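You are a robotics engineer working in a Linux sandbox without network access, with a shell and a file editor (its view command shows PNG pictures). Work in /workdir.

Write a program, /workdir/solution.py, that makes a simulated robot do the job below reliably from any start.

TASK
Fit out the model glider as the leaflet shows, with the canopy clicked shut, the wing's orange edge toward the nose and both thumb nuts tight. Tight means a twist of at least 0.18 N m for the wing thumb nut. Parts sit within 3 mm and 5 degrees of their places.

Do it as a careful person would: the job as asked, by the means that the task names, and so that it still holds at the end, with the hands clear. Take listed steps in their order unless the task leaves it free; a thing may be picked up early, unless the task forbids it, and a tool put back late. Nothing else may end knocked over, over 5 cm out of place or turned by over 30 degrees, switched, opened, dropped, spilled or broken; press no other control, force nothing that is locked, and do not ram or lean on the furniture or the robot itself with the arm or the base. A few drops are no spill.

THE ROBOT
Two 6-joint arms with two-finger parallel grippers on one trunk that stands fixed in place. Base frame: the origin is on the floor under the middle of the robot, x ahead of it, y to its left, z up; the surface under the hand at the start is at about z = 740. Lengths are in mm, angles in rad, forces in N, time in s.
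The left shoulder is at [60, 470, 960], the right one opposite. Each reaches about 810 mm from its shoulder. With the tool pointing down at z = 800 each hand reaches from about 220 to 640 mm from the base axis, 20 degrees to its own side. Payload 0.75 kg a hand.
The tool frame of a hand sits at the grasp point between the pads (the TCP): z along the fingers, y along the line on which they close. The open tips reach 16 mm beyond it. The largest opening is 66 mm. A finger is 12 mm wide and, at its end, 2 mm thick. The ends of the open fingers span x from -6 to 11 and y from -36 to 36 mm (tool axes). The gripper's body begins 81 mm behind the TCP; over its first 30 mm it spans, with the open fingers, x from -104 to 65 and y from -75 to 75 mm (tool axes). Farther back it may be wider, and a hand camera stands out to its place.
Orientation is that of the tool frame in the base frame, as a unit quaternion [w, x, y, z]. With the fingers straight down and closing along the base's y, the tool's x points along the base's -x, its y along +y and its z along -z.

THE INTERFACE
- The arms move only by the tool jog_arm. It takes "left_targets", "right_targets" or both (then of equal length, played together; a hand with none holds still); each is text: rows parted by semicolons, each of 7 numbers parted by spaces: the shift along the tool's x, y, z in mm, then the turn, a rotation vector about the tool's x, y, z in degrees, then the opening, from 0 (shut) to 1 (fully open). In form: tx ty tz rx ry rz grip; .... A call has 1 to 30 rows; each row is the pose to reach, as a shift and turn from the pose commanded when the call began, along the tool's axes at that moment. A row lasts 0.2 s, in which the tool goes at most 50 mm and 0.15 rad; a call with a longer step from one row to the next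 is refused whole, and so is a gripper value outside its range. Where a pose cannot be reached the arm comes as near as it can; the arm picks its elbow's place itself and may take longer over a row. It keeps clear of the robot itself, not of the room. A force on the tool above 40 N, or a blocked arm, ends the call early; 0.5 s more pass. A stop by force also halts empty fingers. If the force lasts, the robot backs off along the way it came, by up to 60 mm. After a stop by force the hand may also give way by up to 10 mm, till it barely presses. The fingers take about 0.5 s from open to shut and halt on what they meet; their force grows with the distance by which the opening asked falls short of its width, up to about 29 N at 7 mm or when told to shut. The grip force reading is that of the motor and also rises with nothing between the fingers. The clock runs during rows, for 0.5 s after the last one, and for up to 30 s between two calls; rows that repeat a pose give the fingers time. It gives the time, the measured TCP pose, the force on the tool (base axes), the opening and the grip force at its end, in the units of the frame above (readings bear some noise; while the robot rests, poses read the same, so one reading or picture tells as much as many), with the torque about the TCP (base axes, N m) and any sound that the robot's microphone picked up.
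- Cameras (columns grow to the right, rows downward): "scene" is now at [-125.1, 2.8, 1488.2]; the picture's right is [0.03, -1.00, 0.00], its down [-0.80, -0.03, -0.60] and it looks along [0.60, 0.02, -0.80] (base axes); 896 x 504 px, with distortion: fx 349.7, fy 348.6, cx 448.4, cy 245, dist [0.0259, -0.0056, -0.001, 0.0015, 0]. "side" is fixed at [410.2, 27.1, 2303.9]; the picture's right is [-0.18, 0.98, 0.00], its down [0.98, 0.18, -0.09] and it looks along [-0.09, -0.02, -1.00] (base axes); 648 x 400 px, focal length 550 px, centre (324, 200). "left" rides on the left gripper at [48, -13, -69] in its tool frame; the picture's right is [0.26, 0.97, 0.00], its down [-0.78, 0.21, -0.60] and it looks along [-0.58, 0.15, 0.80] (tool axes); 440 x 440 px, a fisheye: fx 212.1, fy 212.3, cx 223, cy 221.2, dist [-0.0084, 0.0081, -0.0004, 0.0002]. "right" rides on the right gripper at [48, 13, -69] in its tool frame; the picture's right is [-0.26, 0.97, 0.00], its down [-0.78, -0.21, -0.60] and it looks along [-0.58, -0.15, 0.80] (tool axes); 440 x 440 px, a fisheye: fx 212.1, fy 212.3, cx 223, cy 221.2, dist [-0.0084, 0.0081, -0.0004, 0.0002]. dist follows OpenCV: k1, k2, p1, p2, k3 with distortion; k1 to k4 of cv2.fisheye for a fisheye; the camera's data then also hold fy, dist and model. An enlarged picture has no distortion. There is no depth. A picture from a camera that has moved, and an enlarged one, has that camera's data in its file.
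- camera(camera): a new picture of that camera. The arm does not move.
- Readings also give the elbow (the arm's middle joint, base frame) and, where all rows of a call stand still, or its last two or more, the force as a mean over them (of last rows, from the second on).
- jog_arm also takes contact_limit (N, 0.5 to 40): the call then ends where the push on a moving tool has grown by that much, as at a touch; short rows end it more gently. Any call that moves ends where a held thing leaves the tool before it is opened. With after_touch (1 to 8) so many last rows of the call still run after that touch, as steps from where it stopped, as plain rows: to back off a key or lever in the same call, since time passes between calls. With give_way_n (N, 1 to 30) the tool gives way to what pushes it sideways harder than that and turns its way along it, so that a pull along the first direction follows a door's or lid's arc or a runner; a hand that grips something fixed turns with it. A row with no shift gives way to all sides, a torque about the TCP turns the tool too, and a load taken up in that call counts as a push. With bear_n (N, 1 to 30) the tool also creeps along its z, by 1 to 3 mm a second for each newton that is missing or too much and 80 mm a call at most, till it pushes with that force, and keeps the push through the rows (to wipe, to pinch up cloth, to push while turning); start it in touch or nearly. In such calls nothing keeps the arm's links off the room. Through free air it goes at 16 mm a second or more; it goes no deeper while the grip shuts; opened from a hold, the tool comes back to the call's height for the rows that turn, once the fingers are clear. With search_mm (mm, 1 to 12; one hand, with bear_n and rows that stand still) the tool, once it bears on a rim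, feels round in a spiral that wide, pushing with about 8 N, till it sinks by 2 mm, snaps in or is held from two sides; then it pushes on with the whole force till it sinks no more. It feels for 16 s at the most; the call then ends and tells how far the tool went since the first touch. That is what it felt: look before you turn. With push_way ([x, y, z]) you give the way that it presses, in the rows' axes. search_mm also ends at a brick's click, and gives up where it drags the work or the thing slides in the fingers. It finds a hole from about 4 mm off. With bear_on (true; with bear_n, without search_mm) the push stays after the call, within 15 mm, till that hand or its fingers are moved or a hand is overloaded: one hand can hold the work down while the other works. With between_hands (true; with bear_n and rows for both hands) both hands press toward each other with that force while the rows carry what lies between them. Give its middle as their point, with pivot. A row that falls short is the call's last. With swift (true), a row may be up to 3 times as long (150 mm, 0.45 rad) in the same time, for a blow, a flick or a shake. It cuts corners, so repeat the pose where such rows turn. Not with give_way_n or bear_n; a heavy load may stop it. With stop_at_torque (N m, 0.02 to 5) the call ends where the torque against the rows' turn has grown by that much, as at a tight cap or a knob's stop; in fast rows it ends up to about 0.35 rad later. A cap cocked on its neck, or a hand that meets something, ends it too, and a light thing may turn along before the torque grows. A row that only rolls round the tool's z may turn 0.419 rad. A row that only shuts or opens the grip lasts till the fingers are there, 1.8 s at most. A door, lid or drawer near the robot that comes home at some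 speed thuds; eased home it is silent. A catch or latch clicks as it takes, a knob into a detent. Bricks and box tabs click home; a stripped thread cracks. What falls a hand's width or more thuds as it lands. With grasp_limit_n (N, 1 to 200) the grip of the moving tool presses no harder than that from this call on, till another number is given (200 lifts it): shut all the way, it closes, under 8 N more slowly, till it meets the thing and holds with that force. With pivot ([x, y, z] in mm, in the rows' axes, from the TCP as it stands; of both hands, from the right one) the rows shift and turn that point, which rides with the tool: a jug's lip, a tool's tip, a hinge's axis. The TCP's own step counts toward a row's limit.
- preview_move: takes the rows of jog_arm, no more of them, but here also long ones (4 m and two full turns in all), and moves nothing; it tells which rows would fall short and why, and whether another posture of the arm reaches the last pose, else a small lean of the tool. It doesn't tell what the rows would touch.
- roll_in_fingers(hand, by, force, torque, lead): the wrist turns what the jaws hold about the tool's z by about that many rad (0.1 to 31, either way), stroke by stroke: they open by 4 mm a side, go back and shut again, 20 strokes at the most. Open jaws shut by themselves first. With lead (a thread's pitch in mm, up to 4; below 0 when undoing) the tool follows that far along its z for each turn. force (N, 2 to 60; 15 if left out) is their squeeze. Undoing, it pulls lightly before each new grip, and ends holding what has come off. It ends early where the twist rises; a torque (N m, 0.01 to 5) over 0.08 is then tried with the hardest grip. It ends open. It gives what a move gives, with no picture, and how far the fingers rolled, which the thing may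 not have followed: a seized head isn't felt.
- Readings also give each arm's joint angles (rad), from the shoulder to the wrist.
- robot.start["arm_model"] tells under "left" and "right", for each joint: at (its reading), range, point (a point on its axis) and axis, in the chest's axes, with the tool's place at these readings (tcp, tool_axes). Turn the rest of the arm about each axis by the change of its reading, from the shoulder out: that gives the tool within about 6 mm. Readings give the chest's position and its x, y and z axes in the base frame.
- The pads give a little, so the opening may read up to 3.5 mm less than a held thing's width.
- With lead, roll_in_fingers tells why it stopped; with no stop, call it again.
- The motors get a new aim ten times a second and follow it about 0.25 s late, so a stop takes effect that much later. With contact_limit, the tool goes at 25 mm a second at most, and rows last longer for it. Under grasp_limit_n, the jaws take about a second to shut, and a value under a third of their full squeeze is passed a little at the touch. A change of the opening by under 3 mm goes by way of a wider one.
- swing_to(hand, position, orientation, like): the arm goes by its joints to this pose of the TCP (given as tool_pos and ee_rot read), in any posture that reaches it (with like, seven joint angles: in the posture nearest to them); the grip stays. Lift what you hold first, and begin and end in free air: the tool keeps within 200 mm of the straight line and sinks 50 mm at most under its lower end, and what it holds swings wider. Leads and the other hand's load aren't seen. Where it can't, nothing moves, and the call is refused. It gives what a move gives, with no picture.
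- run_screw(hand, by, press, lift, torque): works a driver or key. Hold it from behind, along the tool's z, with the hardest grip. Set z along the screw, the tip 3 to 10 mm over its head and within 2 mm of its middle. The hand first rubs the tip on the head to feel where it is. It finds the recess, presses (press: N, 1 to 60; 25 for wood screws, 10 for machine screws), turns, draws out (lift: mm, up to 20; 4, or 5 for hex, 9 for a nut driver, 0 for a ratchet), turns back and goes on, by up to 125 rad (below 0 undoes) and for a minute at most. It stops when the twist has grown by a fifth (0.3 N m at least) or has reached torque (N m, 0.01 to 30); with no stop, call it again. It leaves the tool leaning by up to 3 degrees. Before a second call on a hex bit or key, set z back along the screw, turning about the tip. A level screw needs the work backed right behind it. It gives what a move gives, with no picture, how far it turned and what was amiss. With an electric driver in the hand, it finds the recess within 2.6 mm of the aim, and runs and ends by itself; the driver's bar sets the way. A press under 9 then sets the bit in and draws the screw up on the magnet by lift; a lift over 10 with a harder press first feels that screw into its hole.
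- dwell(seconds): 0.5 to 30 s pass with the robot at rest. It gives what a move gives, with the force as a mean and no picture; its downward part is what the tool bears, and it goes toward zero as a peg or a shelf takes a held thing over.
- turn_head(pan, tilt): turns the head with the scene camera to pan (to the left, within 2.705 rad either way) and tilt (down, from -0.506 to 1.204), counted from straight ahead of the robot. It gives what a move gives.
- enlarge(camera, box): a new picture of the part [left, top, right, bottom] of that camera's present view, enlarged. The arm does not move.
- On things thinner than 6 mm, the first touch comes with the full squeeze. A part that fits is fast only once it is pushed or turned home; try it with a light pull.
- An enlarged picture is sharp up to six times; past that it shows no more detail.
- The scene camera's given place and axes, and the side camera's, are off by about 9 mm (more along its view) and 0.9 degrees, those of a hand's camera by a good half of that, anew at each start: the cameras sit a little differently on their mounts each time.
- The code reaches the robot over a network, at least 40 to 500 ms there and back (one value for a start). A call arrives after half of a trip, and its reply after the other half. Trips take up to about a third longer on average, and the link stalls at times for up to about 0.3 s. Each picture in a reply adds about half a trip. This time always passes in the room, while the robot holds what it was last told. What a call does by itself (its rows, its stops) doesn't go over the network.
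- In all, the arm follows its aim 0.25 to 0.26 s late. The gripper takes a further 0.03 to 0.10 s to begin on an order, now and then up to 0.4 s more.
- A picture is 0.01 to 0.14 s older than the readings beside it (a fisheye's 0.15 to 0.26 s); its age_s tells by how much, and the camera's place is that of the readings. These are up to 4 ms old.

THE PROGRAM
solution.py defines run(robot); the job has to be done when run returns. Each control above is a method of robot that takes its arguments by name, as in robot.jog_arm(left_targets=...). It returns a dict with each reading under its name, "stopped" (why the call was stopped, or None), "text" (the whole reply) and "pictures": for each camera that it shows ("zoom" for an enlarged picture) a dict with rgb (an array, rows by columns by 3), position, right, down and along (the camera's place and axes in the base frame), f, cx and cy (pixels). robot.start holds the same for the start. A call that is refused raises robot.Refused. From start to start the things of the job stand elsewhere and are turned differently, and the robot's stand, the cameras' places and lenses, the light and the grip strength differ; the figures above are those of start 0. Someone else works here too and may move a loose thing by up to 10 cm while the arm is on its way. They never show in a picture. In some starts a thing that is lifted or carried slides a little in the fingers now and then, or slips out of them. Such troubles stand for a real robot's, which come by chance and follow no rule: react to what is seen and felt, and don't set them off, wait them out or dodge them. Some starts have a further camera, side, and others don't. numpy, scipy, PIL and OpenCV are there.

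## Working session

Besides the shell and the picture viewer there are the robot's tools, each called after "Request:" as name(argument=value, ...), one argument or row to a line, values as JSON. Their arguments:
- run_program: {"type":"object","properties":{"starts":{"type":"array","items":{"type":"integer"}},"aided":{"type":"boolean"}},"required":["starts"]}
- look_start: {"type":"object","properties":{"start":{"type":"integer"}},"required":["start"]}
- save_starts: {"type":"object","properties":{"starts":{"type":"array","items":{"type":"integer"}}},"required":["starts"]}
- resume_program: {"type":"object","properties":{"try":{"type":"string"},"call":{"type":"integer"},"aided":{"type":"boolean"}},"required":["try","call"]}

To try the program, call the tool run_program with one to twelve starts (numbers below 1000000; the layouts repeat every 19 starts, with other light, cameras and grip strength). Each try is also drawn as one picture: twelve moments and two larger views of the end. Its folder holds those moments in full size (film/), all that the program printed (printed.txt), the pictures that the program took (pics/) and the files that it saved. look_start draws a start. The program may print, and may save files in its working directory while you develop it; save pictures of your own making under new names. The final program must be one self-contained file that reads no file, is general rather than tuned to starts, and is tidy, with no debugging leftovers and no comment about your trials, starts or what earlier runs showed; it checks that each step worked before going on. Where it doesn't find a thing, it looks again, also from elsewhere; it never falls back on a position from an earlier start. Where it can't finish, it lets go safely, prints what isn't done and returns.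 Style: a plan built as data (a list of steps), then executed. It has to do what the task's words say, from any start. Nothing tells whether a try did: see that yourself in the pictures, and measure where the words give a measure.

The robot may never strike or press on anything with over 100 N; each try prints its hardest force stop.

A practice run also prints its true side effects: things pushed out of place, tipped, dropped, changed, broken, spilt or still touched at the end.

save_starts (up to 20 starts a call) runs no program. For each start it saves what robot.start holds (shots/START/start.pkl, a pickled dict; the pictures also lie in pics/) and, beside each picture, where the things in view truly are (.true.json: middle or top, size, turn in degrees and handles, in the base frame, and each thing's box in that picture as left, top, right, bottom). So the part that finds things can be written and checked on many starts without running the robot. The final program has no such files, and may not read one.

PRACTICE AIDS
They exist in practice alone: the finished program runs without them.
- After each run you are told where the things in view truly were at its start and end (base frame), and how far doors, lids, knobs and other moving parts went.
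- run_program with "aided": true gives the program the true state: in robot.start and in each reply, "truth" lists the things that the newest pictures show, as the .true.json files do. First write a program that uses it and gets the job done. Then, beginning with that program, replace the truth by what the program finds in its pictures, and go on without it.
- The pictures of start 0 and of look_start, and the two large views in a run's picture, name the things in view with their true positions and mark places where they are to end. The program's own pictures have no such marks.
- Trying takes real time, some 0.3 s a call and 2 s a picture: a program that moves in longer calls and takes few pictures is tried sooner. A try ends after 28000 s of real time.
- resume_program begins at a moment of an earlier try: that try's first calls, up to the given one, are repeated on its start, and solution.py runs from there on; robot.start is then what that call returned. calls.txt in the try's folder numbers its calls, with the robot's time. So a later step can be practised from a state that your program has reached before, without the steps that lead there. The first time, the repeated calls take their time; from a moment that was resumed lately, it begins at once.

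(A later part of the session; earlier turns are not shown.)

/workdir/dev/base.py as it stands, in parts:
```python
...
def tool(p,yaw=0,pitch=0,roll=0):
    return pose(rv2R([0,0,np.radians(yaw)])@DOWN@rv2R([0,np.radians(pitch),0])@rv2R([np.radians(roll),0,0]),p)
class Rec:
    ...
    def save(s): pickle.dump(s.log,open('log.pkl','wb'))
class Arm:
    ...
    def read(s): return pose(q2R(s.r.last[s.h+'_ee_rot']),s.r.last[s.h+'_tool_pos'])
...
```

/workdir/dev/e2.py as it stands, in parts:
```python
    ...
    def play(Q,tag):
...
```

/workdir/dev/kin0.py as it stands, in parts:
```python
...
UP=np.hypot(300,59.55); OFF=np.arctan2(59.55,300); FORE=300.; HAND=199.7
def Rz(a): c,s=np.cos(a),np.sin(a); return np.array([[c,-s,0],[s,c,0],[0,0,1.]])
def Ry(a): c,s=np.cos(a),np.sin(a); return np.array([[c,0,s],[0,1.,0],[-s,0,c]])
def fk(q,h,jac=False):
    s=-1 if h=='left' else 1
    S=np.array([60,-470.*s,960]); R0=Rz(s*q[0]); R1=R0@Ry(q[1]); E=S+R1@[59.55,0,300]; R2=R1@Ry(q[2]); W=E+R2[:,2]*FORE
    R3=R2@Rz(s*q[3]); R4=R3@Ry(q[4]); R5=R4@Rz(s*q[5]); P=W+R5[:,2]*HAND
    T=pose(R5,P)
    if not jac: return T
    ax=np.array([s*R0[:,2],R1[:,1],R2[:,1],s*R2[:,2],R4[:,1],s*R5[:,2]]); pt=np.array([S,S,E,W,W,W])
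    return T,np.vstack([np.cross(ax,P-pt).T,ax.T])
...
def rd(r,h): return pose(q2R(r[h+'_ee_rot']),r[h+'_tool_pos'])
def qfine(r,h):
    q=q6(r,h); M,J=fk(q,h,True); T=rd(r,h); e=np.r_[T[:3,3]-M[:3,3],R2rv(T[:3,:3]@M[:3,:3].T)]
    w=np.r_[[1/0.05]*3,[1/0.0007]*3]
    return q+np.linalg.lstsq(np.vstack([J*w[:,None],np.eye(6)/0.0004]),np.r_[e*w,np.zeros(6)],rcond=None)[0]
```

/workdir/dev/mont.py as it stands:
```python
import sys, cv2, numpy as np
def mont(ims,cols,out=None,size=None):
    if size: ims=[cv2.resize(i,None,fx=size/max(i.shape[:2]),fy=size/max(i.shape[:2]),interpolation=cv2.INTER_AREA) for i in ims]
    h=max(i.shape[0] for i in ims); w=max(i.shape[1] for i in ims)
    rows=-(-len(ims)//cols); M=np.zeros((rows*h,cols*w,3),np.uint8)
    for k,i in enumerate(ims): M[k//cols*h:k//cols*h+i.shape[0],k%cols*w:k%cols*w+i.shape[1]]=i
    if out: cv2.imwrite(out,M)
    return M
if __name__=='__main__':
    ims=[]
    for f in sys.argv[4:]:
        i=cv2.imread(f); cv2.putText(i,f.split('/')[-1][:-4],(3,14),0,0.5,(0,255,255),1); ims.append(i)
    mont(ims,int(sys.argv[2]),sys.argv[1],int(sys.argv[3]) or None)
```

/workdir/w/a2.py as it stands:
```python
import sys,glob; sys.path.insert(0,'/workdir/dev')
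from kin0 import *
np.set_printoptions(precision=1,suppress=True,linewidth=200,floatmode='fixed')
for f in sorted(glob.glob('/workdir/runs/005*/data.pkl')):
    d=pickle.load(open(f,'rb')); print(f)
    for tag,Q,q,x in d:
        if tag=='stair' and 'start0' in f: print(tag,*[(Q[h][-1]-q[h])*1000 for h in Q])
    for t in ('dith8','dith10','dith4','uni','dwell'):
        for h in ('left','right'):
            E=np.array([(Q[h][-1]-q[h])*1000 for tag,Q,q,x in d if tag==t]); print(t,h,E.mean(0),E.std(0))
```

```bash
cd /workdir; sed -i 's/00\[45\]/005/' w/a2.py; python3 w/a2.py; ls -l --time-style=full-iso runs/005*/solution.py runs/005*/log.pkl runs/005*/film.png
```

```text
/workdir/runs/005_start0/data.pkl
stair [ 4.9 11.4  4.2 -5.8  0.4  8.4] [-4.9 -2.4 10.7  3.6 -8.4 -6.3]
stair [ 8.0  9.2  4.0 -2.6  3.7  7.9] [-1.7  0.1 10.4 -0.5 -2.8 -3.1]
stair [ 9.7  5.6  6.6 -5.8 -3.1  8.2] [ 0.9  2.0 13.1 -1.2 -7.3 -0.8]
stair [ 8.1  8.3  3.3 -4.0  0.9  6.9] [ 4.3  1.2 13.8 -1.9 -9.1  2.4]
stair [ 8.0  9.6  6.2 -6.2 -5.0  6.5] [ 6.5  1.5 12.5 -0.1 -7.3  2.8]
stair [ 5.5 11.3  5.6 -2.7 -4.1  4.1] [5.0 4.8 1.0 3.1 3.2 1.5]
stair [ 7.4 12.2  1.9 -5.3  1.3  6.5] [ 5.6  4.9  2.8  2.0 -4.4 -0.6]
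stair [ 5.3 11.7  1.5 -2.3  1.4  4.5] [ 7.0  6.0  4.8 -8.8 -0.3  5.8]
stair [ 1.4  4.8 -0.6 -5.6 -8.4  0.6] [  3.7   0.6   1.4  -5.2 -10.5   1.1]
stair [-0.7  1.7 -3.8 -6.6 -4.9  2.3] [ 0.7 -2.7 -0.5 -5.8 -4.1  3.9]
stair [-3.9 -0.7 -5.5 -8.3 -7.5 -0.9] [-2.2 -6.0 -0.1 -5.9 -7.9  0.6]
stair [ -3.0  -3.8  -7.6 -11.1  -3.2   1.3] [-5.4 -9.3 -1.3 -5.1 -9.4 -2.4]
stair [-6.0 -7.5 -4.1 -6.8 -6.1 -1.5] [ -7.5 -11.9  -0.1  -3.0  -8.2  -2.4]
stair [ -5.3 -10.4  -5.5 -10.0  -2.4   0.7] [ -8.9 -14.5  -1.2  -1.9  -6.2  -3.3]
stair [ -3.6 -10.6  -4.9  -9.0   0.4   2.6] [ -7.4 -16.8   0.2  -6.9  -7.7   2.6]
stair [ -3.7 -13.8  -1.4 -10.6  -8.4   1.2] [ -5.4 -20.1  -1.4  -9.8  -9.3   2.6]
stair [ -3.8 -14.8  -3.8  -9.6  -4.1  -1.1] [ -5.7 -23.0   0.9  -9.9 -11.8   3.6]
stair [ -5.7 -13.0  -6.1  -8.6  -2.8  -4.3] [ -8.5 -25.6   5.4  -0.2 -14.7  -1.7]
stair [ -6.4 -12.5  -7.9  -9.1  -3.5  -5.5] [ -7.4 -28.4   3.9  -2.8 -10.3  -4.5]
stair [ -6.5 -13.6  -5.6  -8.9  -4.6  -6.6] [ -7.6 -23.5   0.9  -5.9  -3.7  -0.6]
stair [ -5.1 -14.7  -2.1  -9.6  -7.5   2.7] [ -7.1 -26.0   4.0  -9.1 -13.1  -0.6]
stair [ -3.7 -12.6  -3.4  -8.9  -6.9   4.8] [ -8.4 -28.6   5.6  -1.9 -14.5  -1.5]
stair [ -4.9 -13.3  -6.0 -10.4  -4.9   2.0] [-10.8 -27.0   2.9   0.0  -8.4  -6.7]
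stair [ -3.9 -13.5  -7.1  -9.8  -5.7   3.4] [-11.0 -28.1   1.2   4.2 -13.9  -9.4]
stair [-0.8 -9.5 -4.5 -6.7  2.7  6.4] [ -7.2 -24.7   4.3  -7.9  -5.6   2.2]
stair [ 2.1 -6.0 -1.1 -2.0 -1.4  1.6] [ -3.8 -21.8   7.3  -1.8 -14.4  -1.3]
stair [ 5.2 -3.1  2.2 -0.9 -0.2  4.4] [ -0.7 -17.9   8.5  -4.2  -6.7   3.5]
stair [ 7.8  0.5  4.0 -6.3  3.2  7.8] [  2.0 -14.6  11.2  -8.0  -6.9   6.7]
stair [ 7.9  3.3  6.0 -9.0 -1.5 10.5] [  5.0 -11.5   9.8  -4.8  -5.5   7.9]
stair [ 6.2  5.3  7.9 -6.1 -8.3  6.7] [ 6.9 -8.7 -1.4 -2.0  4.6  5.5]
stair [ 8.8  8.0  7.4 -7.9 -2.5  9.6] [ 6.6 -5.4  1.8 -1.0 -4.5  3.5]
stair [ 6.0  6.5  7.6 -4.8 -1.2  5.4] [ 5.2 -2.6  1.8 -1.4 -1.6  0.1]
dith8 left nan nan
dith8 right nan nan
dith10 left nan nan
dith10 right nan nan
dith4 left nan nan
dith4 right nan nan
uni left nan nan
uni right nan nan
dwell left nan nan
dwell right nan nan
/workdir/runs/005_start5/data.pkl
dith8 left nan nan
dith8 right nan nan
dith10 left nan nan
dith10 right nan nan
dith4 left nan nan
dith4 right nan nan
uni left nan nan
uni right nan nan
dwell left nan nan
dwell right nan nan
-rw-r--r-- 1 agent agent 1204253 1970-01-01 00:00:00.000000000 +0000 runs/005_start0/film.png
-rw-r--r-- 1 agent agent 3374616 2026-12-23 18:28:07.136269874 +0000 runs/005_start0/log.pkl
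-rw-r--r-- 1 agent agent    4739 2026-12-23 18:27:06.049410520 +0000 runs/005_start0/solution.py
-rw-r--r-- 1 agent agent 1350366 1970-01-01 00:00:00.000000000 +0000 runs/005_start5/film.png
-rw-r--r-- 1 agent agent 3374641 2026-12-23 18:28:13.252269599 +0000 runs/005_start5/log.pkl
-rw-r--r-- 1 agent agent    4739 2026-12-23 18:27:07.206933915 +0000 runs/005_start5/solution.py/workdir/w/a2.py:10: RuntimeWarning: Mean of empty slice.
  E=np.array([(Q[h][-1]-q[h])*1000 for tag,Q,q,x in d if tag==t]); print(t,h,E.mean(0),E.std(0))
numpy/_core/_methods.py:144: RuntimeWarning: invalid value encountered in scalar divide
  ret = ret.dtype.type(ret / rcount)
numpy/_core/_methods.py:222: RuntimeWarning: Degrees of freedom <= 0 for slice
  ret = _var(a, axis=axis, dtype=dtype, out=out, ddof=ddof,
numpy/_core/_methods.py:180: RuntimeWarning: invalid value encountered in divide
  arrmean = um.true_divide(arrmean, div, out=arrmean,
numpy/_core/_methods.py:214: RuntimeWarning: invalid value encountered in scalar divide
  ret = ret.dtype.type(ret / rcount)
```

```bash
cd /workdir; python3 - <<'E'
s=open('dev/e2.py').read()
a=s.index("        o=0\n"); b=s.index("    finally")
s=s[:a]+'''        sg=np.array([1,1,-1,1,-1,1])
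        for i in range(8): play({h:[q0[h]] for h in A},'same')
        for i in range(4): play({h:[q0[h]]*6 for h in A},'same6')
        for i in range(2):
            r.dwell(seconds=1); data.append(('dwell',data[-1][1],{h:qfine(r.last,h) for h in A},r.last))
        for amp in ([24,20,16,13,10,8,6,4],[20,14,8,4]):
            for i in range(7):
                t={h:q0[h]+rng.uniform(-.008,.008,6) for h in A}
                play({h:[t[h]+(-1)**j*a*1e-3*sg*[.6,1,.6,.5,.5,.5] for j,a in enumerate(amp)]+[t[h]] for h in A},'dith%d'%len(amp))
        for i in range(8):
            t={h:q0[h]+rng.uniform(-.008,.008,6) for h in A}
            play({h:[t[h]-a*1e-3*sg for a in(30,40,20,12,6,3,0)] for h in A},'uni')
'''+s[b:]
open('dev/e2.py','w').write(s)
E
cat dev/base.py <(grep -v "^from base" dev/kin0.py) dev/e2.py > solution.py
cat > w/a2.py <<'E'
import sys,glob; sys.path.insert(0,'/workdir/dev')
from kin0 import *
np.set_printoptions(precision=1,suppress=True,linewidth=200,floatmode='fixed')
for f in sorted(glob.glob('/workdir/runs/006*/data.pkl')):
    d=pickle.load(open(f,'rb')); print(f)
    for tag,Q,q,x in d:
        print(tag,*[(Q[h][-1]-q[h])*1000 for h in Q],*[fk(q[h],h)[:3,3]-fk(Q[h][-1],h)[:3,3] for h in Q])
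E
```

```text
(no output)
```

Request:
run_program(
  starts=[0],
)

```text
start 0: the program ran to its end; ended at 68 s after 38 calls; force stops 0; side effects: none; picture: runs/006_start0/film.png
truly, at the start (base frame, mm): glider fuselage middle [405.0, -37.0, 801.0], turned -90.0 degrees; nose ballast middle [270.0, 368.0, 764.0], turned -4.0 degrees; model battery middle [305.0, 275.0, 764.0], turned -90.0 degrees; flight logger middle [257.0, 415.0, 752.0], turned -2.0 degrees; glider wing middle [295.0, -45.0, 766.0], turned 0.0 degrees; wingtip sensor middle [537.0, -527.0, 748.0], turned -58.0 degrees; wingtip sensor middle [338.0, -345.0, 770.0], turned 101.0 degrees; tailplane middle [435.0, -315.0, 766.0], turned -90.0 degrees; tail fin middle [470.0, -418.0, 789.0], turned -90.0 degrees; glider nose middle [485.0, 303.0, 786.0], turned 89.0 degrees; canopy middle [372.0, 337.0, 768.0], turned 92.0 degrees; wing thumb nut middle [328.0, -530.0, 747.0], turned -116.0 degrees; wing thumb nut middle [561.0, -388.0, 747.0], turned 29.0 degrees; glider kit board middle [395.0, -45.0, 771.0], turned -90.0 degrees; glider leaflet middle [726.0, -30.0, 873.0], turned -92.0 degrees
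truly, at the end (base frame, mm): glider fuselage middle [405.0, -37.0, 801.0], turned -90.0 degrees; nose ballast middle [270.0, 368.0, 764.0], turned -4.0 degrees; model battery middle [305.0, 275.0, 764.0], turned -90.0 degrees; flight logger middle [257.0, 415.0, 752.0], turned -2.0 degrees; glider wing middle [295.0, -45.0, 766.0], turned 0.0 degrees; wingtip sensor middle [537.0, -527.0, 748.0], turned -58.0 degrees; wingtip sensor middle [338.0, -345.0, 770.0], turned 101.0 degrees; tailplane middle [435.0, -315.0, 766.0], turned -90.0 degrees; tail fin middle [470.0, -418.0, 789.0], turned -90.0 degrees; glider nose middle [485.0, 303.0, 786.0], turned 89.0 degrees; canopy middle [372.0, 337.0, 768.0], turned 92.0 degrees; wing thumb nut middle [328.0, -530.0, 747.0], turned -116.0 degrees; wing thumb nut middle [561.0, -388.0, 747.0], turned 29.0 degrees; glider kit board middle [395.0, -45.0, 771.0], turned -90.0 degrees; glider leaflet middle [726.0, -30.0, 873.0], turned -92.0 degrees
{'left': array([ 6.02287346e-01,  2.18420798e-01,  1.83890578e+00, -1.90477034e-17,
        1.08426608e+00,  7.86885705e-02]), 'right': array([ 0.76179099,  0.70608447,  1.1232065 , -0.04478926,  0.79008212,
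        0.08668192])}
110.08041501045227
```

```bash
cd /workdir; python3 w/a2.py
```

```text
/workdir/runs/006_start0/data.pkl
same [ 1.3  8.9  2.5 -2.7 -2.6 -0.5] [-5.1 -4.4  5.7 -1.1 -9.1 -6.3] [ 0.7 -0.5  4.1] [-2.6  2.1 -1.5]
same [ 1.4  9.0  1.6 -2.7 -1.9 -0.5] [-5.0 -4.4  5.8 -1.1 -9.1 -6.3] [ 0.6 -0.3  3.9] [-2.5  2.1 -1.4]
same [ 1.5  8.9  1.4 -2.6 -1.9 -0.4] [-4.9 -4.6  6.3 -1.0 -8.7 -6.2] [ 0.6 -0.2  3.8] [-2.3  2.2 -1.3]
same [ 1.6  8.9  0.9 -2.7 -1.6 -0.4] [-4.8 -5.2  7.7 -1.0 -9.1 -6.2] [ 0.5 -0.2  3.7] [-2.1  2.3 -1.2]
same [ 2.1  7.7  0.5 -2.5 -1.8 -0.3] [-4.7 -5.6  8.2 -1.0 -9.2 -6.2] [0.4 0.2 3.1] [-2.0  2.3 -1.2]
same [ 2.1  7.5  0.4 -2.5 -1.7 -0.3] [-4.6 -5.5  8.4 -1.0 -9.1 -6.2] [0.4 0.2 3.0] [-1.9  2.3 -1.1]
same [ 2.2  7.4  0.1 -2.5 -1.8 -0.3] [-4.6 -5.7  8.6 -1.0 -8.7 -6.6] [0.3 0.3 2.9] [-1.8  2.4 -1.1]
same [ 2.4  7.3 -0.0 -2.4 -1.7 -0.3] [-4.5 -6.0  9.2 -1.0 -8.9 -6.5] [0.3 0.4 2.8] [-1.7  2.4 -1.1]
same6 [ 2.6  7.3 -0.8 -2.7 -1.5 -0.2] [-4.6 -6.1  9.1 -1.0 -9.0 -6.6] [0.2 0.5 2.6] [-1.8  2.4 -1.2]
same6 [ 2.3  7.1 -0.9 -2.9 -1.4 -0.2] [-4.4 -6.3  9.4 -1.0 -8.7 -6.5] [0.1 0.4 2.5] [-1.6  2.4 -1.2]
same6 [ 2.5  6.8 -1.1 -2.8 -1.3 -0.2] [-4.3 -7.3 11.1 -1.0 -9.2 -6.5] [0.1 0.5 2.3] [-1.4  2.5 -1.2]
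same6 [ 2.7  6.4 -1.3 -3.1 -1.5 -0.1] [-4.2 -7.4 11.2 -0.8 -8.9 -6.5] [-0.0  0.6  2.1] [-1.3  2.5 -1.2]
dwell [ 2.9  6.3 -1.5 -3.1 -1.5 -0.0] [-4.0 -7.5 11.5 -0.7 -8.7 -6.4] [-0.0  0.7  2.0] [-1.1  2.5 -1.1]
dwell [ 3.0  6.5 -1.4 -3.0 -1.8 -0.0] [-3.8 -7.6 11.7 -1.0 -8.6 -4.8] [0.0 0.8 2.2] [-1.0  2.5 -1.1]
dith8 [-1.0 -4.8  0.7 -5.7 -1.6 -2.2] [ -1.5 -11.2   7.0  -7.8  -5.7   6.9] [-1.1 -1.0 -1.7] [-1.4  1.5 -4.9]
dith8 [  2.7 -10.0   7.8  -9.7  -5.9   4.4] [ -3.0  -6.9   3.9  -1.9 -12.9  -0.1] [ 0.3 -1.1 -1.8] [-2.6  0.4 -4.1]
dith8 [ 0.1 -2.7  4.2 -3.0  1.5  3.6] [ -1.2 -12.9   7.4  -3.5  -3.5  -0.8] [ 1.0 -1.3  0.1] [-0.5  1.2 -5.6]
dith8 [-0.8 -0.1 -0.9 -7.2  3.9  3.0] [ -2.6 -13.7   2.5  -5.7  -6.3   4.5] [-0.5 -1.6 -0.3] [-2.6  0.8 -8.3]
dith8 [-1.5 -6.5 -3.5 -4.3  1.7  3.4] [ -4.9 -16.2   6.0  -5.3  -9.5   0.1] [-1.8 -0.4 -3.4] [-3.4  2.0 -8.8]
dith8 [ 0.5 -3.0 -4.3 -7.5  1.1  6.7] [-1.1 -7.3  9.6 -6.3 -8.5  7.3] [-1.8 -0.1 -2.3] [-0.7  1.4 -1.7]
dith8 [-1.2 -5.3 -2.2 -6.5  2.8  0.5] [  0.3 -16.1  17.0  -0.2 -15.2  -5.1] [-1.4 -1.0 -2.6] [ 0.6  0.2 -5.0]
dith4 [-0.5 -7.5  4.0 -5.2 -1.9  5.1] [ -1.3  -8.1   5.8  -4.0 -13.5  -2.1] [-0.2 -1.2 -1.8] [-1.9 -0.0 -4.2]
dith4 [ 2.2 -3.1  5.3 -9.2 -2.6  5.9] [ -3.2 -11.5   7.4  -0.1  -4.6  -2.4] [ 0.5 -1.3  0.2] [-1.1  1.7 -4.9]
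dith4 [ 0.5 -6.7  1.2 -7.5 -0.9  4.4] [ -3.7 -17.7  13.0  -3.0 -12.5  -0.8] [-0.8 -0.8 -2.3] [-1.9  1.9 -7.3]
dith4 [ 1.6 -7.3  7.1 -7.4 -4.9  8.6] [ -1.6 -21.7   3.4  -8.0  -7.5   3.3] [ 0.4 -1.1 -1.0] [ -2.7   0.3 -13.1]
dith4 [ 3.1 -2.4  2.7 -7.0 -4.4  3.6] [ -1.4 -19.2  10.9  -6.3  -9.9   4.1] [-0.1  0.0 -0.2] [-1.4  1.1 -8.8]
dith4 [ 0.6 -1.7 -1.2 -6.6 -6.1  5.4] [ -2.4 -19.1   4.0  -9.5  -7.7   2.7] [-2.0  0.2 -1.0] [ -3.0   1.0 -11.3]
dith4 [  2.1 -10.6   7.1  -4.3  -3.0   2.2] [ 2.4 -9.6  2.4 -2.5 -3.5 -1.4] [ 1.0 -0.6 -2.2] [ 0.3 -1.3 -5.4]
uni [ 5.5  7.3 -4.8 -4.3 -9.0  8.6] [  6.4   2.1   4.9  -0.4 -16.2  -0.4] [-1.7  2.8  1.5] [ 1.7 -4.0  1.7]
uni [ 9.1  3.8 -5.2 -7.3 -3.4  6.9] [ 6.1  5.9 -8.7 -1.5 -5.9 -0.2] [-0.5  3.1  0.1] [ 0.4 -4.6 -0.3]
uni [ 7.3  6.2 -5.7 -2.1 -9.7  9.9] [  7.8   7.4  -6.9  -7.5 -10.1   4.6] [-1.5  4.0  0.9] [ 0.5 -5.0  0.9]
uni [ 5.9  3.7 -3.2 -4.2 -8.0 10.3] [  3.6   0.2   1.3   0.7 -12.2  -2.1] [-1.2  2.7  0.6] [ 0.4 -3.0 -0.6]
uni [ 3.5  4.8  1.2 -0.6 -8.5  4.6] [  7.0   3.2  -1.7  -4.6 -10.7   6.2] [-0.1  1.6  2.2] [ 1.0 -4.2  0.3]
uni [ 7.8  6.6 -6.7 -5.7 -4.0  6.2] [ 5.7  0.7 -0.7 -8.6 -9.2  1.6] [-1.1  3.2  0.8] [ 0.4 -3.0 -0.8]
uni [ 6.5  8.0 -6.5 -7.5 -7.1  8.4] [  5.2   0.4   2.9   2.7 -13.9  -2.9] [-1.9  2.7  1.4] [ 1.4 -3.9  0.0]
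uni [ 5.8  9.9 -8.2 -1.6  1.6  8.9] [ 5.4  3.0 -2.7  4.1 -9.9  0.2] [-0.4  2.7  1.7] [ 1.2 -4.5 -0.1]
```

```bash
cd /workdir; cat >> dev/kin0.py <<'E'
LO=np.array([-3.054,-1.815,0.30,-3.054,-1.83,-3.054]); HI=np.array([3.054,1.22,3.1,3.054,2.199,3.054])
def aik(T,h,flip=False):
    s=-1 if h=='left' else 1
    W=T[:3,3]-HAND*T[:3,2]-[60,-470.*s,960]; az=np.arctan2(W[1],W[0]); r=np.hypot(W[0],W[1]); d=np.hypot(r,W[2])
    c=(d*d-UP*UP-FORE*FORE)/(2*UP*FORE)
    if abs(c)>1: return None
    e=np.arccos(c); q1=np.arctan2(r,W[2])-np.arctan2(FORE*np.sin(e),UP+FORE*c)-OFF; q2=e+OFF
    M=(Rz(az)@Ry(q1+q2)).T@T[:3,:3]
    b=np.arccos(np.clip(M[2,2],-1,1)); a=np.arctan2(M[1,2],M[0,2]); g=np.arctan2(M[2,1],-M[2,0])
    if abs(a)>np.pi/2+0.5: a,b,g=a-np.sign(a)*np.pi,-b,g-np.sign(g)*np.pi
    q=np.array([s*az,q1,q2,s*a,b,s*g])
    return q if (q>LO).all() and (q<HI).all() else None
def R2q(R): x=Rot.from_matrix(R).as_quat(); return [float(x[3]),float(x[0]),float(x[1]),float(x[2])]
def swing(r,h,T):
    q=aik(T,h)
    if q is None: print('no ik',h,T[:3,3]); return False
    t0=r.last['t']
    try: x=r.swing_to(hand=h,position=[float(v) for v in T[:3,3]],orientation=R2q(T[:3,:3]),like=[float(v) for v in np.insert(q,2,0)])
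    except r.Refused as e: print('refused',e); return False
    print(h[0],T[:3,3].round(),'dt %.1f'%(x['t']-t0),((q-qfine(x,h))*1000).round(),x['stopped'] or '')
    return True
E
cat > dev/e3.py <<'E'
def run(robot):
    r=Rec(robot)
    def shot(h,target,dist,yaw,pitch,zoom=45):
        T=tool([0,0,0],yaw,pitch); R=T[:3,:3]; cam=np.array([48,-13 if h=='left' else 13,-69.])
        d=np.array([-0.25,0,1.]); d/=np.linalg.norm(d)
        T[:3,3]=np.array(target)-R@(cam+d*dist)
        up=T.copy(); up[2,3]=max(up[2,3],960)
        if T[2,3]<900 or True:
            cur=rd(r.last,h); cur[2,3]=max(cur[2,3],960)
            if rd(r.last,h)[2,3]<900: swing(r,h,cur)
        if not swing(r,h,T): return
        p=r.camera(camera=h)['pictures'][h]
        v=np.array([p['right'],p['down'],p['along']])@(np.array(target)-p['position']); th=np.arctan2(np.hypot(*v[:2]),v[2]); u=v[:2]/np.hypot(*v[:2])*th*p['f']+[p['cx'],p['cy']]
        r.enlarge(camera=h,box=[int(np.clip(x,0,439)) for x in(u[0]-zoom,u[1]-zoom,u[0]+zoom,u[1]+zoom)])
    try:
        r.turn_head(pan=-0.08,tilt=0.94)
        swing(r,'right',tool([300,-480,1050])); swing(r,'left',tool([300,450,1050]))
        r.camera(camera='scene')
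        for box in ([250,200,400,310],[385,200,470,260],[455,200,540,260],[380,250,550,310],[530,190,680,310]):
            r.enlarge(camera='scene',box=box)
        for a in [((485,295,786),150,0,0,60),((485,295,786),150,-90,-30,60),((485,295,786),150,0,-45,60),((372,337,770),170,0,0,80),((372,337,770),170,-70,-35,80),
                  ((405,130,815),170,0,-40,70),((405,130,815),150,-90,-30,70),((405,75,825),170,-20,-10,80),((405,75,825),170,-80,-15,80),((405,-30,830),170,-60,-40,70),((295,90,770),170,0,0,70),((295,90,770),170,-80,-30,70)]: shot('left',*a)
        swing(r,'left',tool([300,450,1050]))
        for a in [((405,-40,830),170,0,-30,70),((405,-40,830),170,90,-30,70),((405,-200,830),140,0,0,55),((405,-200,830),150,0,-50,55),((405,-200,830),150,90,-40,55),((295,-45,770),200,30,-10,90),((295,-190,770),150,0,0,60),
                  ((435,-315,770),190,0,0,80),((435,-315,770),170,90,-30,80),((470,-418,790),200,0,-50,60),((470,-418,790),200,70,-10,60),((338,-345,770),140,0,-45,45),((338,-345,770),140,60,0,45),((328,-530,747),130,0,-40,45),((328,-530,747),130,60,0,45),((537,-527,750),150,0,-20,45)]: shot('right',*a)
    finally:
        r.save()
        print(sum(x[3] for x in r.log))
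E
cat dev/base.py <(grep -v "^from base" dev/kin0.py) dev/e3.py > solution.py
```

```text
(no output)
```

Request:
run_program(
  starts=[0],
)

```text
start 0: the program ran to its end; ended at 120 s after 115 calls; force stops 1, the hardest at 40 N; side effects: none; picture: runs/007_start0/film.png
truly, at the start (base frame, mm): glider fuselage middle [405.0, -37.0, 801.0], turned -90.0 degrees; nose ballast middle [270.0, 368.0, 764.0], turned -4.0 degrees; model battery middle [305.0, 275.0, 764.0], turned -90.0 degrees; flight logger middle [257.0, 415.0, 752.0], turned -2.0 degrees; glider wing middle [295.0, -45.0, 766.0], turned 0.0 degrees; wingtip sensor middle [537.0, -527.0, 748.0], turned -58.0 degrees; wingtip sensor middle [338.0, -345.0, 770.0], turned 101.0 degrees; tailplane middle [435.0, -315.0, 766.0], turned -90.0 degrees; tail fin middle [470.0, -418.0, 789.0], turned -90.0 degrees; glider nose middle [485.0, 303.0, 786.0], turned 89.0 degrees; canopy middle [372.0, 337.0, 768.0], turned 92.0 degrees; wing thumb nut middle [328.0, -530.0, 747.0], turned -116.0 degrees; wing thumb nut middle [561.0, -388.0, 747.0], turned 29.0 degrees; glider kit board middle [395.0, -45.0, 771.0], turned -90.0 degrees; glider leaflet middle [726.0, -30.0, 873.0], turned -92.0 degrees
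truly, at the end (base frame, mm): glider fuselage middle [405.0, -37.0, 801.0], turned -90.0 degrees; nose ballast middle [270.0, 368.0, 764.0], turned -4.0 degrees; model battery middle [305.0, 275.0, 764.0], turned -90.0 degrees; flight logger middle [257.0, 415.0, 752.0], turned -2.0 degrees; glider wing middle [295.0, -45.0, 766.0], turned 0.0 degrees; wingtip sensor middle [537.0, -527.0, 748.0], turned -58.0 degrees; wingtip sensor middle [338.0, -345.0, 770.0], turned 101.0 degrees; tailplane middle [435.0, -315.0, 766.0], turned -90.0 degrees; tail fin middle [470.0, -418.0, 789.0], turned -90.0 degrees; glider nose middle [485.0, 303.0, 786.0], turned 89.0 degrees; canopy middle [372.0, 337.0, 768.0], turned 92.0 degrees; wing thumb nut middle [328.0, -530.0, 747.0], turned -116.0 degrees; wing thumb nut middle [561.0, -388.0, 747.0], turned 29.0 degrees; test rod middle [570.0, -710.0, 930.0], turned 95.0 degrees; test rod middle [570.0, -770.0, 930.0], turned 96.0 degrees; folded blue t-shirt middle [792.0, -399.0, 779.0], turned 91.0 degrees
.   0. -11.] 
l [418. 158. 887.] dt 3.1 [ -6.  -6. -18.   8.   1.  -8.] 
l [411. 160. 960.] dt 1.6 [ -1. -29. -17.   2.   1.   3.] 
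l [400.  91. 921.] dt 2.2 [  7.  -7. -18.  -7.   0.  10.] 
l [415.  95. 919.] dt 2.4 [ -6. -23.  -5.   6.   2.  -6.] 
l [388.  25. 908.] dt 2.2 [  6. -31.  -1.  -1.  -7.   6.] 
l [388.  30. 960.] dt 1.6 [ -1. -31. -20.  -6.   3.   9.] 
l [302. 103. 866.] dt 1.8 [ 6. -9. -1. -0. -0.  2.] 
l [303. 105. 960.] dt 1.7 [ -2. -29. -20.  -1.   6.   0.] 
l [300. 134. 856.] dt 2.5 [ -7. -25.   3.  14.  -7. -20.] 
l [ 300.  450. 1050.] dt 2.7 [ -4. -15. -17.  -4.   1.  13.] 
r [363. -53. 916.] dt 2.1 [  1.  -8. -16.  -5.  -6.   4.] 
r [418. -82. 916.] dt 3.3 [ -6. -20.  -4.   7.   1. -11.] 
r [ 419. -213.  897.] dt 2.7 [ -5. -32.   0.  -5.  -2.  10.] 
r [ 415. -212.  960.] dt 1.7 [  1. -29. -21.   0.   6.   0.] 
r [ 354. -213.  888.] dt 2.4 [  6. -22.   2. -12.  -2.   8.] 
r [ 354. -217.  960.] dt 1.7 [  1. -20. -18.  -0.   5.  -3.] 
r [ 418. -240.  896.] dt 3.6 [ -7.  -4. -17.  10.   4.  -6.] 
r [ 411. -241.  960.] dt 1.5 [  0. -26. -20.  -6.   5.   8.] 
r [282. -67. 893.] dt 2.6 [  4.  -6. -17.  -2.  -2.  10.] 
r [281. -74. 960.] dt 1.7 [ -0. -27. -22.  -2.   7.  -0.] 
r [ 307. -203.  847.] dt 1.4 [ -7. -27.   2.   7.  -1.   3.] 
r [ 304. -204.  960.] dt 1.8 [  1. -23. -20.  -5.   5.   1.] 
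r [ 437. -328.  885.] dt 1.4 [ -4.  -7. -15.   3.  -7.  -8.] 
r [ 430. -330.  960.] dt 1.7 [ -1. -29. -16.  -2.   2.   5.] 
r [ 448. -357.  856.] dt 2.6 [ -4. -10.   5.   7.  -8.  -5.] 
r [ 446. -356.  960.] dt 1.7 [  0. -29. -16.  -0.   1.   8.] 
r [ 374. -431.  870.] dt 2.7 [  7. -16.   4.  -7. -11.  13.] 
r [ 373. -433.  960.] dt 2.9 [ -1. -12. -17. -21.   1.  28.] 
r [ 475. -443.  913.] dt 2.5 [ -8.  -6. -16.  12.  -0. -11.] 
r [ 301. -358.  827.] dt 4.4 [  6. -14.   4.  -4.   1.   6.] 
r [ 301. -360.  960.] dt 2.6 [ -1. -12. -21.  11.  -5. -18.] 
r [ 356. -339.  837.] dt 2.4 [ -7.  -2. -18.   5.   2. -11.] 
r [ 349. -341.  960.] dt 1.9 [ -1. -20. -19.  -1.   8.   1.] 
r [ 304. -543.  801.] dt 2.7 [-255.   70.  175.  -84. -249.  185.] stopped (right hand): the force on the tool passed its limit at 40 N (the readings are from after the stop); the commanded pose is now the measured one
r [ 365. -529.  960.] dt 2.5 [ -2. -15. -19.   2.   1.   5.] 
r [ 347. -522.  804.] dt 1.6 [  6.  -3. -12.  -1.  -1.  -9.] 
r [ 341. -523.  960.] dt 2.1 [ -3. -21. -15.  -0.   0.   4.] 
r [ 522. -540.  826.] dt 1.7 [ -7.  -2. -19.  -4.  -3.   9.] 
377.7416150569916
```

```bash
cd /workdir; cat runs/007_start0/printed.txt | head -40; ls runs/007_start0/pics/*zoom.png | xargs -n1 basename | tr '\n' ' '
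```

```text
r [ 300. -480. 1050.] dt 2.0 [ -6. -17.   2.  -0.  -1.  -5.] 
l [ 300.  450. 1050.] dt 1.7 [ -7. -13.  -2.   0.  -1.  -6.] 
l [497. 308. 863.] dt 3.6 [  3.  -5. -21.   2.  -1.   8.] 
l [490. 312. 960.] dt 1.7 [ -0. -32. -16.  -0.   1.   1.] 
l [498. 323. 858.] dt 2.5 [ -8.  -9.   3.  12.  -3. -16.] 
l [496. 321. 960.] dt 1.6 [  1. -30. -18.   2.   4.   8.] 
l [439. 308. 848.] dt 3.8 [  6. -24.   1.  -3.   2.   5.] 
l [438. 311. 960.] dt 2.4 [ -1. -19. -21.   3.   4.  -6.] 
l [379. 350. 866.] dt 1.9 [ -4.  -3. -17.  -0.   1.   2.] 
l [372. 351. 960.] dt 1.8 [  0. -21. -18.  -1.   5.   2.] 
l [367. 388. 852.] dt 2.6 [ -8.  -3.   6.  17.  -1. -15.] 
l [367. 386. 960.] dt 1.8 [  3. -20. -17.  -2.   0.   7.] 
l [349. 143. 893.] dt 3.4 [  6.  -6. -14.  -8.  -3.   5.] 
l [347. 150. 960.] dt 1.5 [ -0. -27. -16.   5.   0. -11.] 
l [418. 158. 887.] dt 3.1 [ -6.  -6. -18.   8.   1.  -8.] 
l [411. 160. 960.] dt 1.6 [ -1. -29. -17.   2.   1.   3.] 
l [400.  91. 921.] dt 2.2 [  7.  -7. -18.  -7.   0.  10.] 
l [415.  95. 919.] dt 2.4 [ -6. -23.  -5.   6.   2.  -6.] 
l [388.  25. 908.] dt 2.2 [  6. -31.  -1.  -1.  -7.   6.] 
l [388.  30. 960.] dt 1.6 [ -1. -31. -20.  -6.   3.   9.] 
l [302. 103. 866.] dt 1.8 [ 6. -9. -1. -0. -0.  2.] 
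l [303. 105. 960.] dt 1.7 [ -2. -29. -20.  -1.   6.   0.] 
l [300. 134. 856.] dt 2.5 [ -7. -25.   3.  14.  -7. -20.] 
l [ 300.  450. 1050.] dt 2.7 [ -4. -15. -17.  -4.   1.  13.] 
r [363. -53. 916.] dt 2.1 [  1.  -8. -16.  -5.  -6.   4.] 
r [418. -82. 916.] dt 3.3 [ -6. -20.  -4.   7.   1. -11.] 
r [ 419. -213.  897.] dt 2.7 [ -5. -32.   0.  -5.  -2.  10.] 
r [ 415. -212.  960.] dt 1.7 [  1. -29. -21.   0.   6.   0.] 
r [ 354. -213.  888.] dt 2.4 [  6. -22.   2. -12.  -2.   8.] 
r [ 354. -217.  960.] dt 1.7 [  1. -20. -18.  -0.   5.  -3.] 
r [ 418. -240.  896.] dt 3.6 [ -7.  -4. -17.  10.   4.  -6.] 
r [ 411. -241.  960.] dt 1.5 [  0. -26. -20.  -6.   5.   8.] 
r [282. -67. 893.] dt 2.6 [  4.  -6. -17.  -2.  -2.  10.] 
r [281. -74. 960.] dt 1.7 [ -0. -27. -22.  -2.   7.  -0.] 
r [ 307. -203.  847.] dt 1.4 [ -7. -27.   2.   7.  -1.   3.] 
r [ 304. -204.  960.] dt 1.8 [  1. -23. -20.  -5.   5.   1.] 
r [ 437. -328.  885.] dt 1.4 [ -4.  -7. -15.   3.  -7.  -8.] 
r [ 430. -330.  960.] dt 1.7 [ -1. -29. -16.  -2.   2.   5.] 
r [ 448. -357.  856.] dt 2.6 [ -4. -10.   5.   7.  -8.  -5.] 
r [ 446. -356.  960.] dt 1.7 [  0. -29. -16.  -0.   1.   8.] 
005_zoom.png 006_zoom.png 007_zoom.png 008_zoom.png 009_zoom.png 012_zoom.png 017_zoom.png 022_zoom.png 026_zoom.png 031_zoom.png 036_zoom.png 040_zoom.png 045_zoom.png 049_zoom.png 052_zoom.png 057_zoom.png 061_zoom.png 066_zoom.png 070_zoom.png 073_zoom.png 078_zoom.png 083_zoom.png 087_zoom.png 092_zoom.png 096_zoom.png 101_zoom.png 106_zoom.png 111_zoom.png 115_zoom.png 119_zoom.png 124_zoom.png 129_zoom.png 133_zoom.png 
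```

```bash
cd /workdir/runs/007_start0/pics; python3 /workdir/dev/mont.py /workdir/w/m.png 4 400 $(ls *zoom.png | sed -n 6,17p); python3 /workdir/dev/mont.py /workdir/w/m2.png 4 400 $(ls *zoom.png | sed -n 18,33p)
```

```text
(no output)
```

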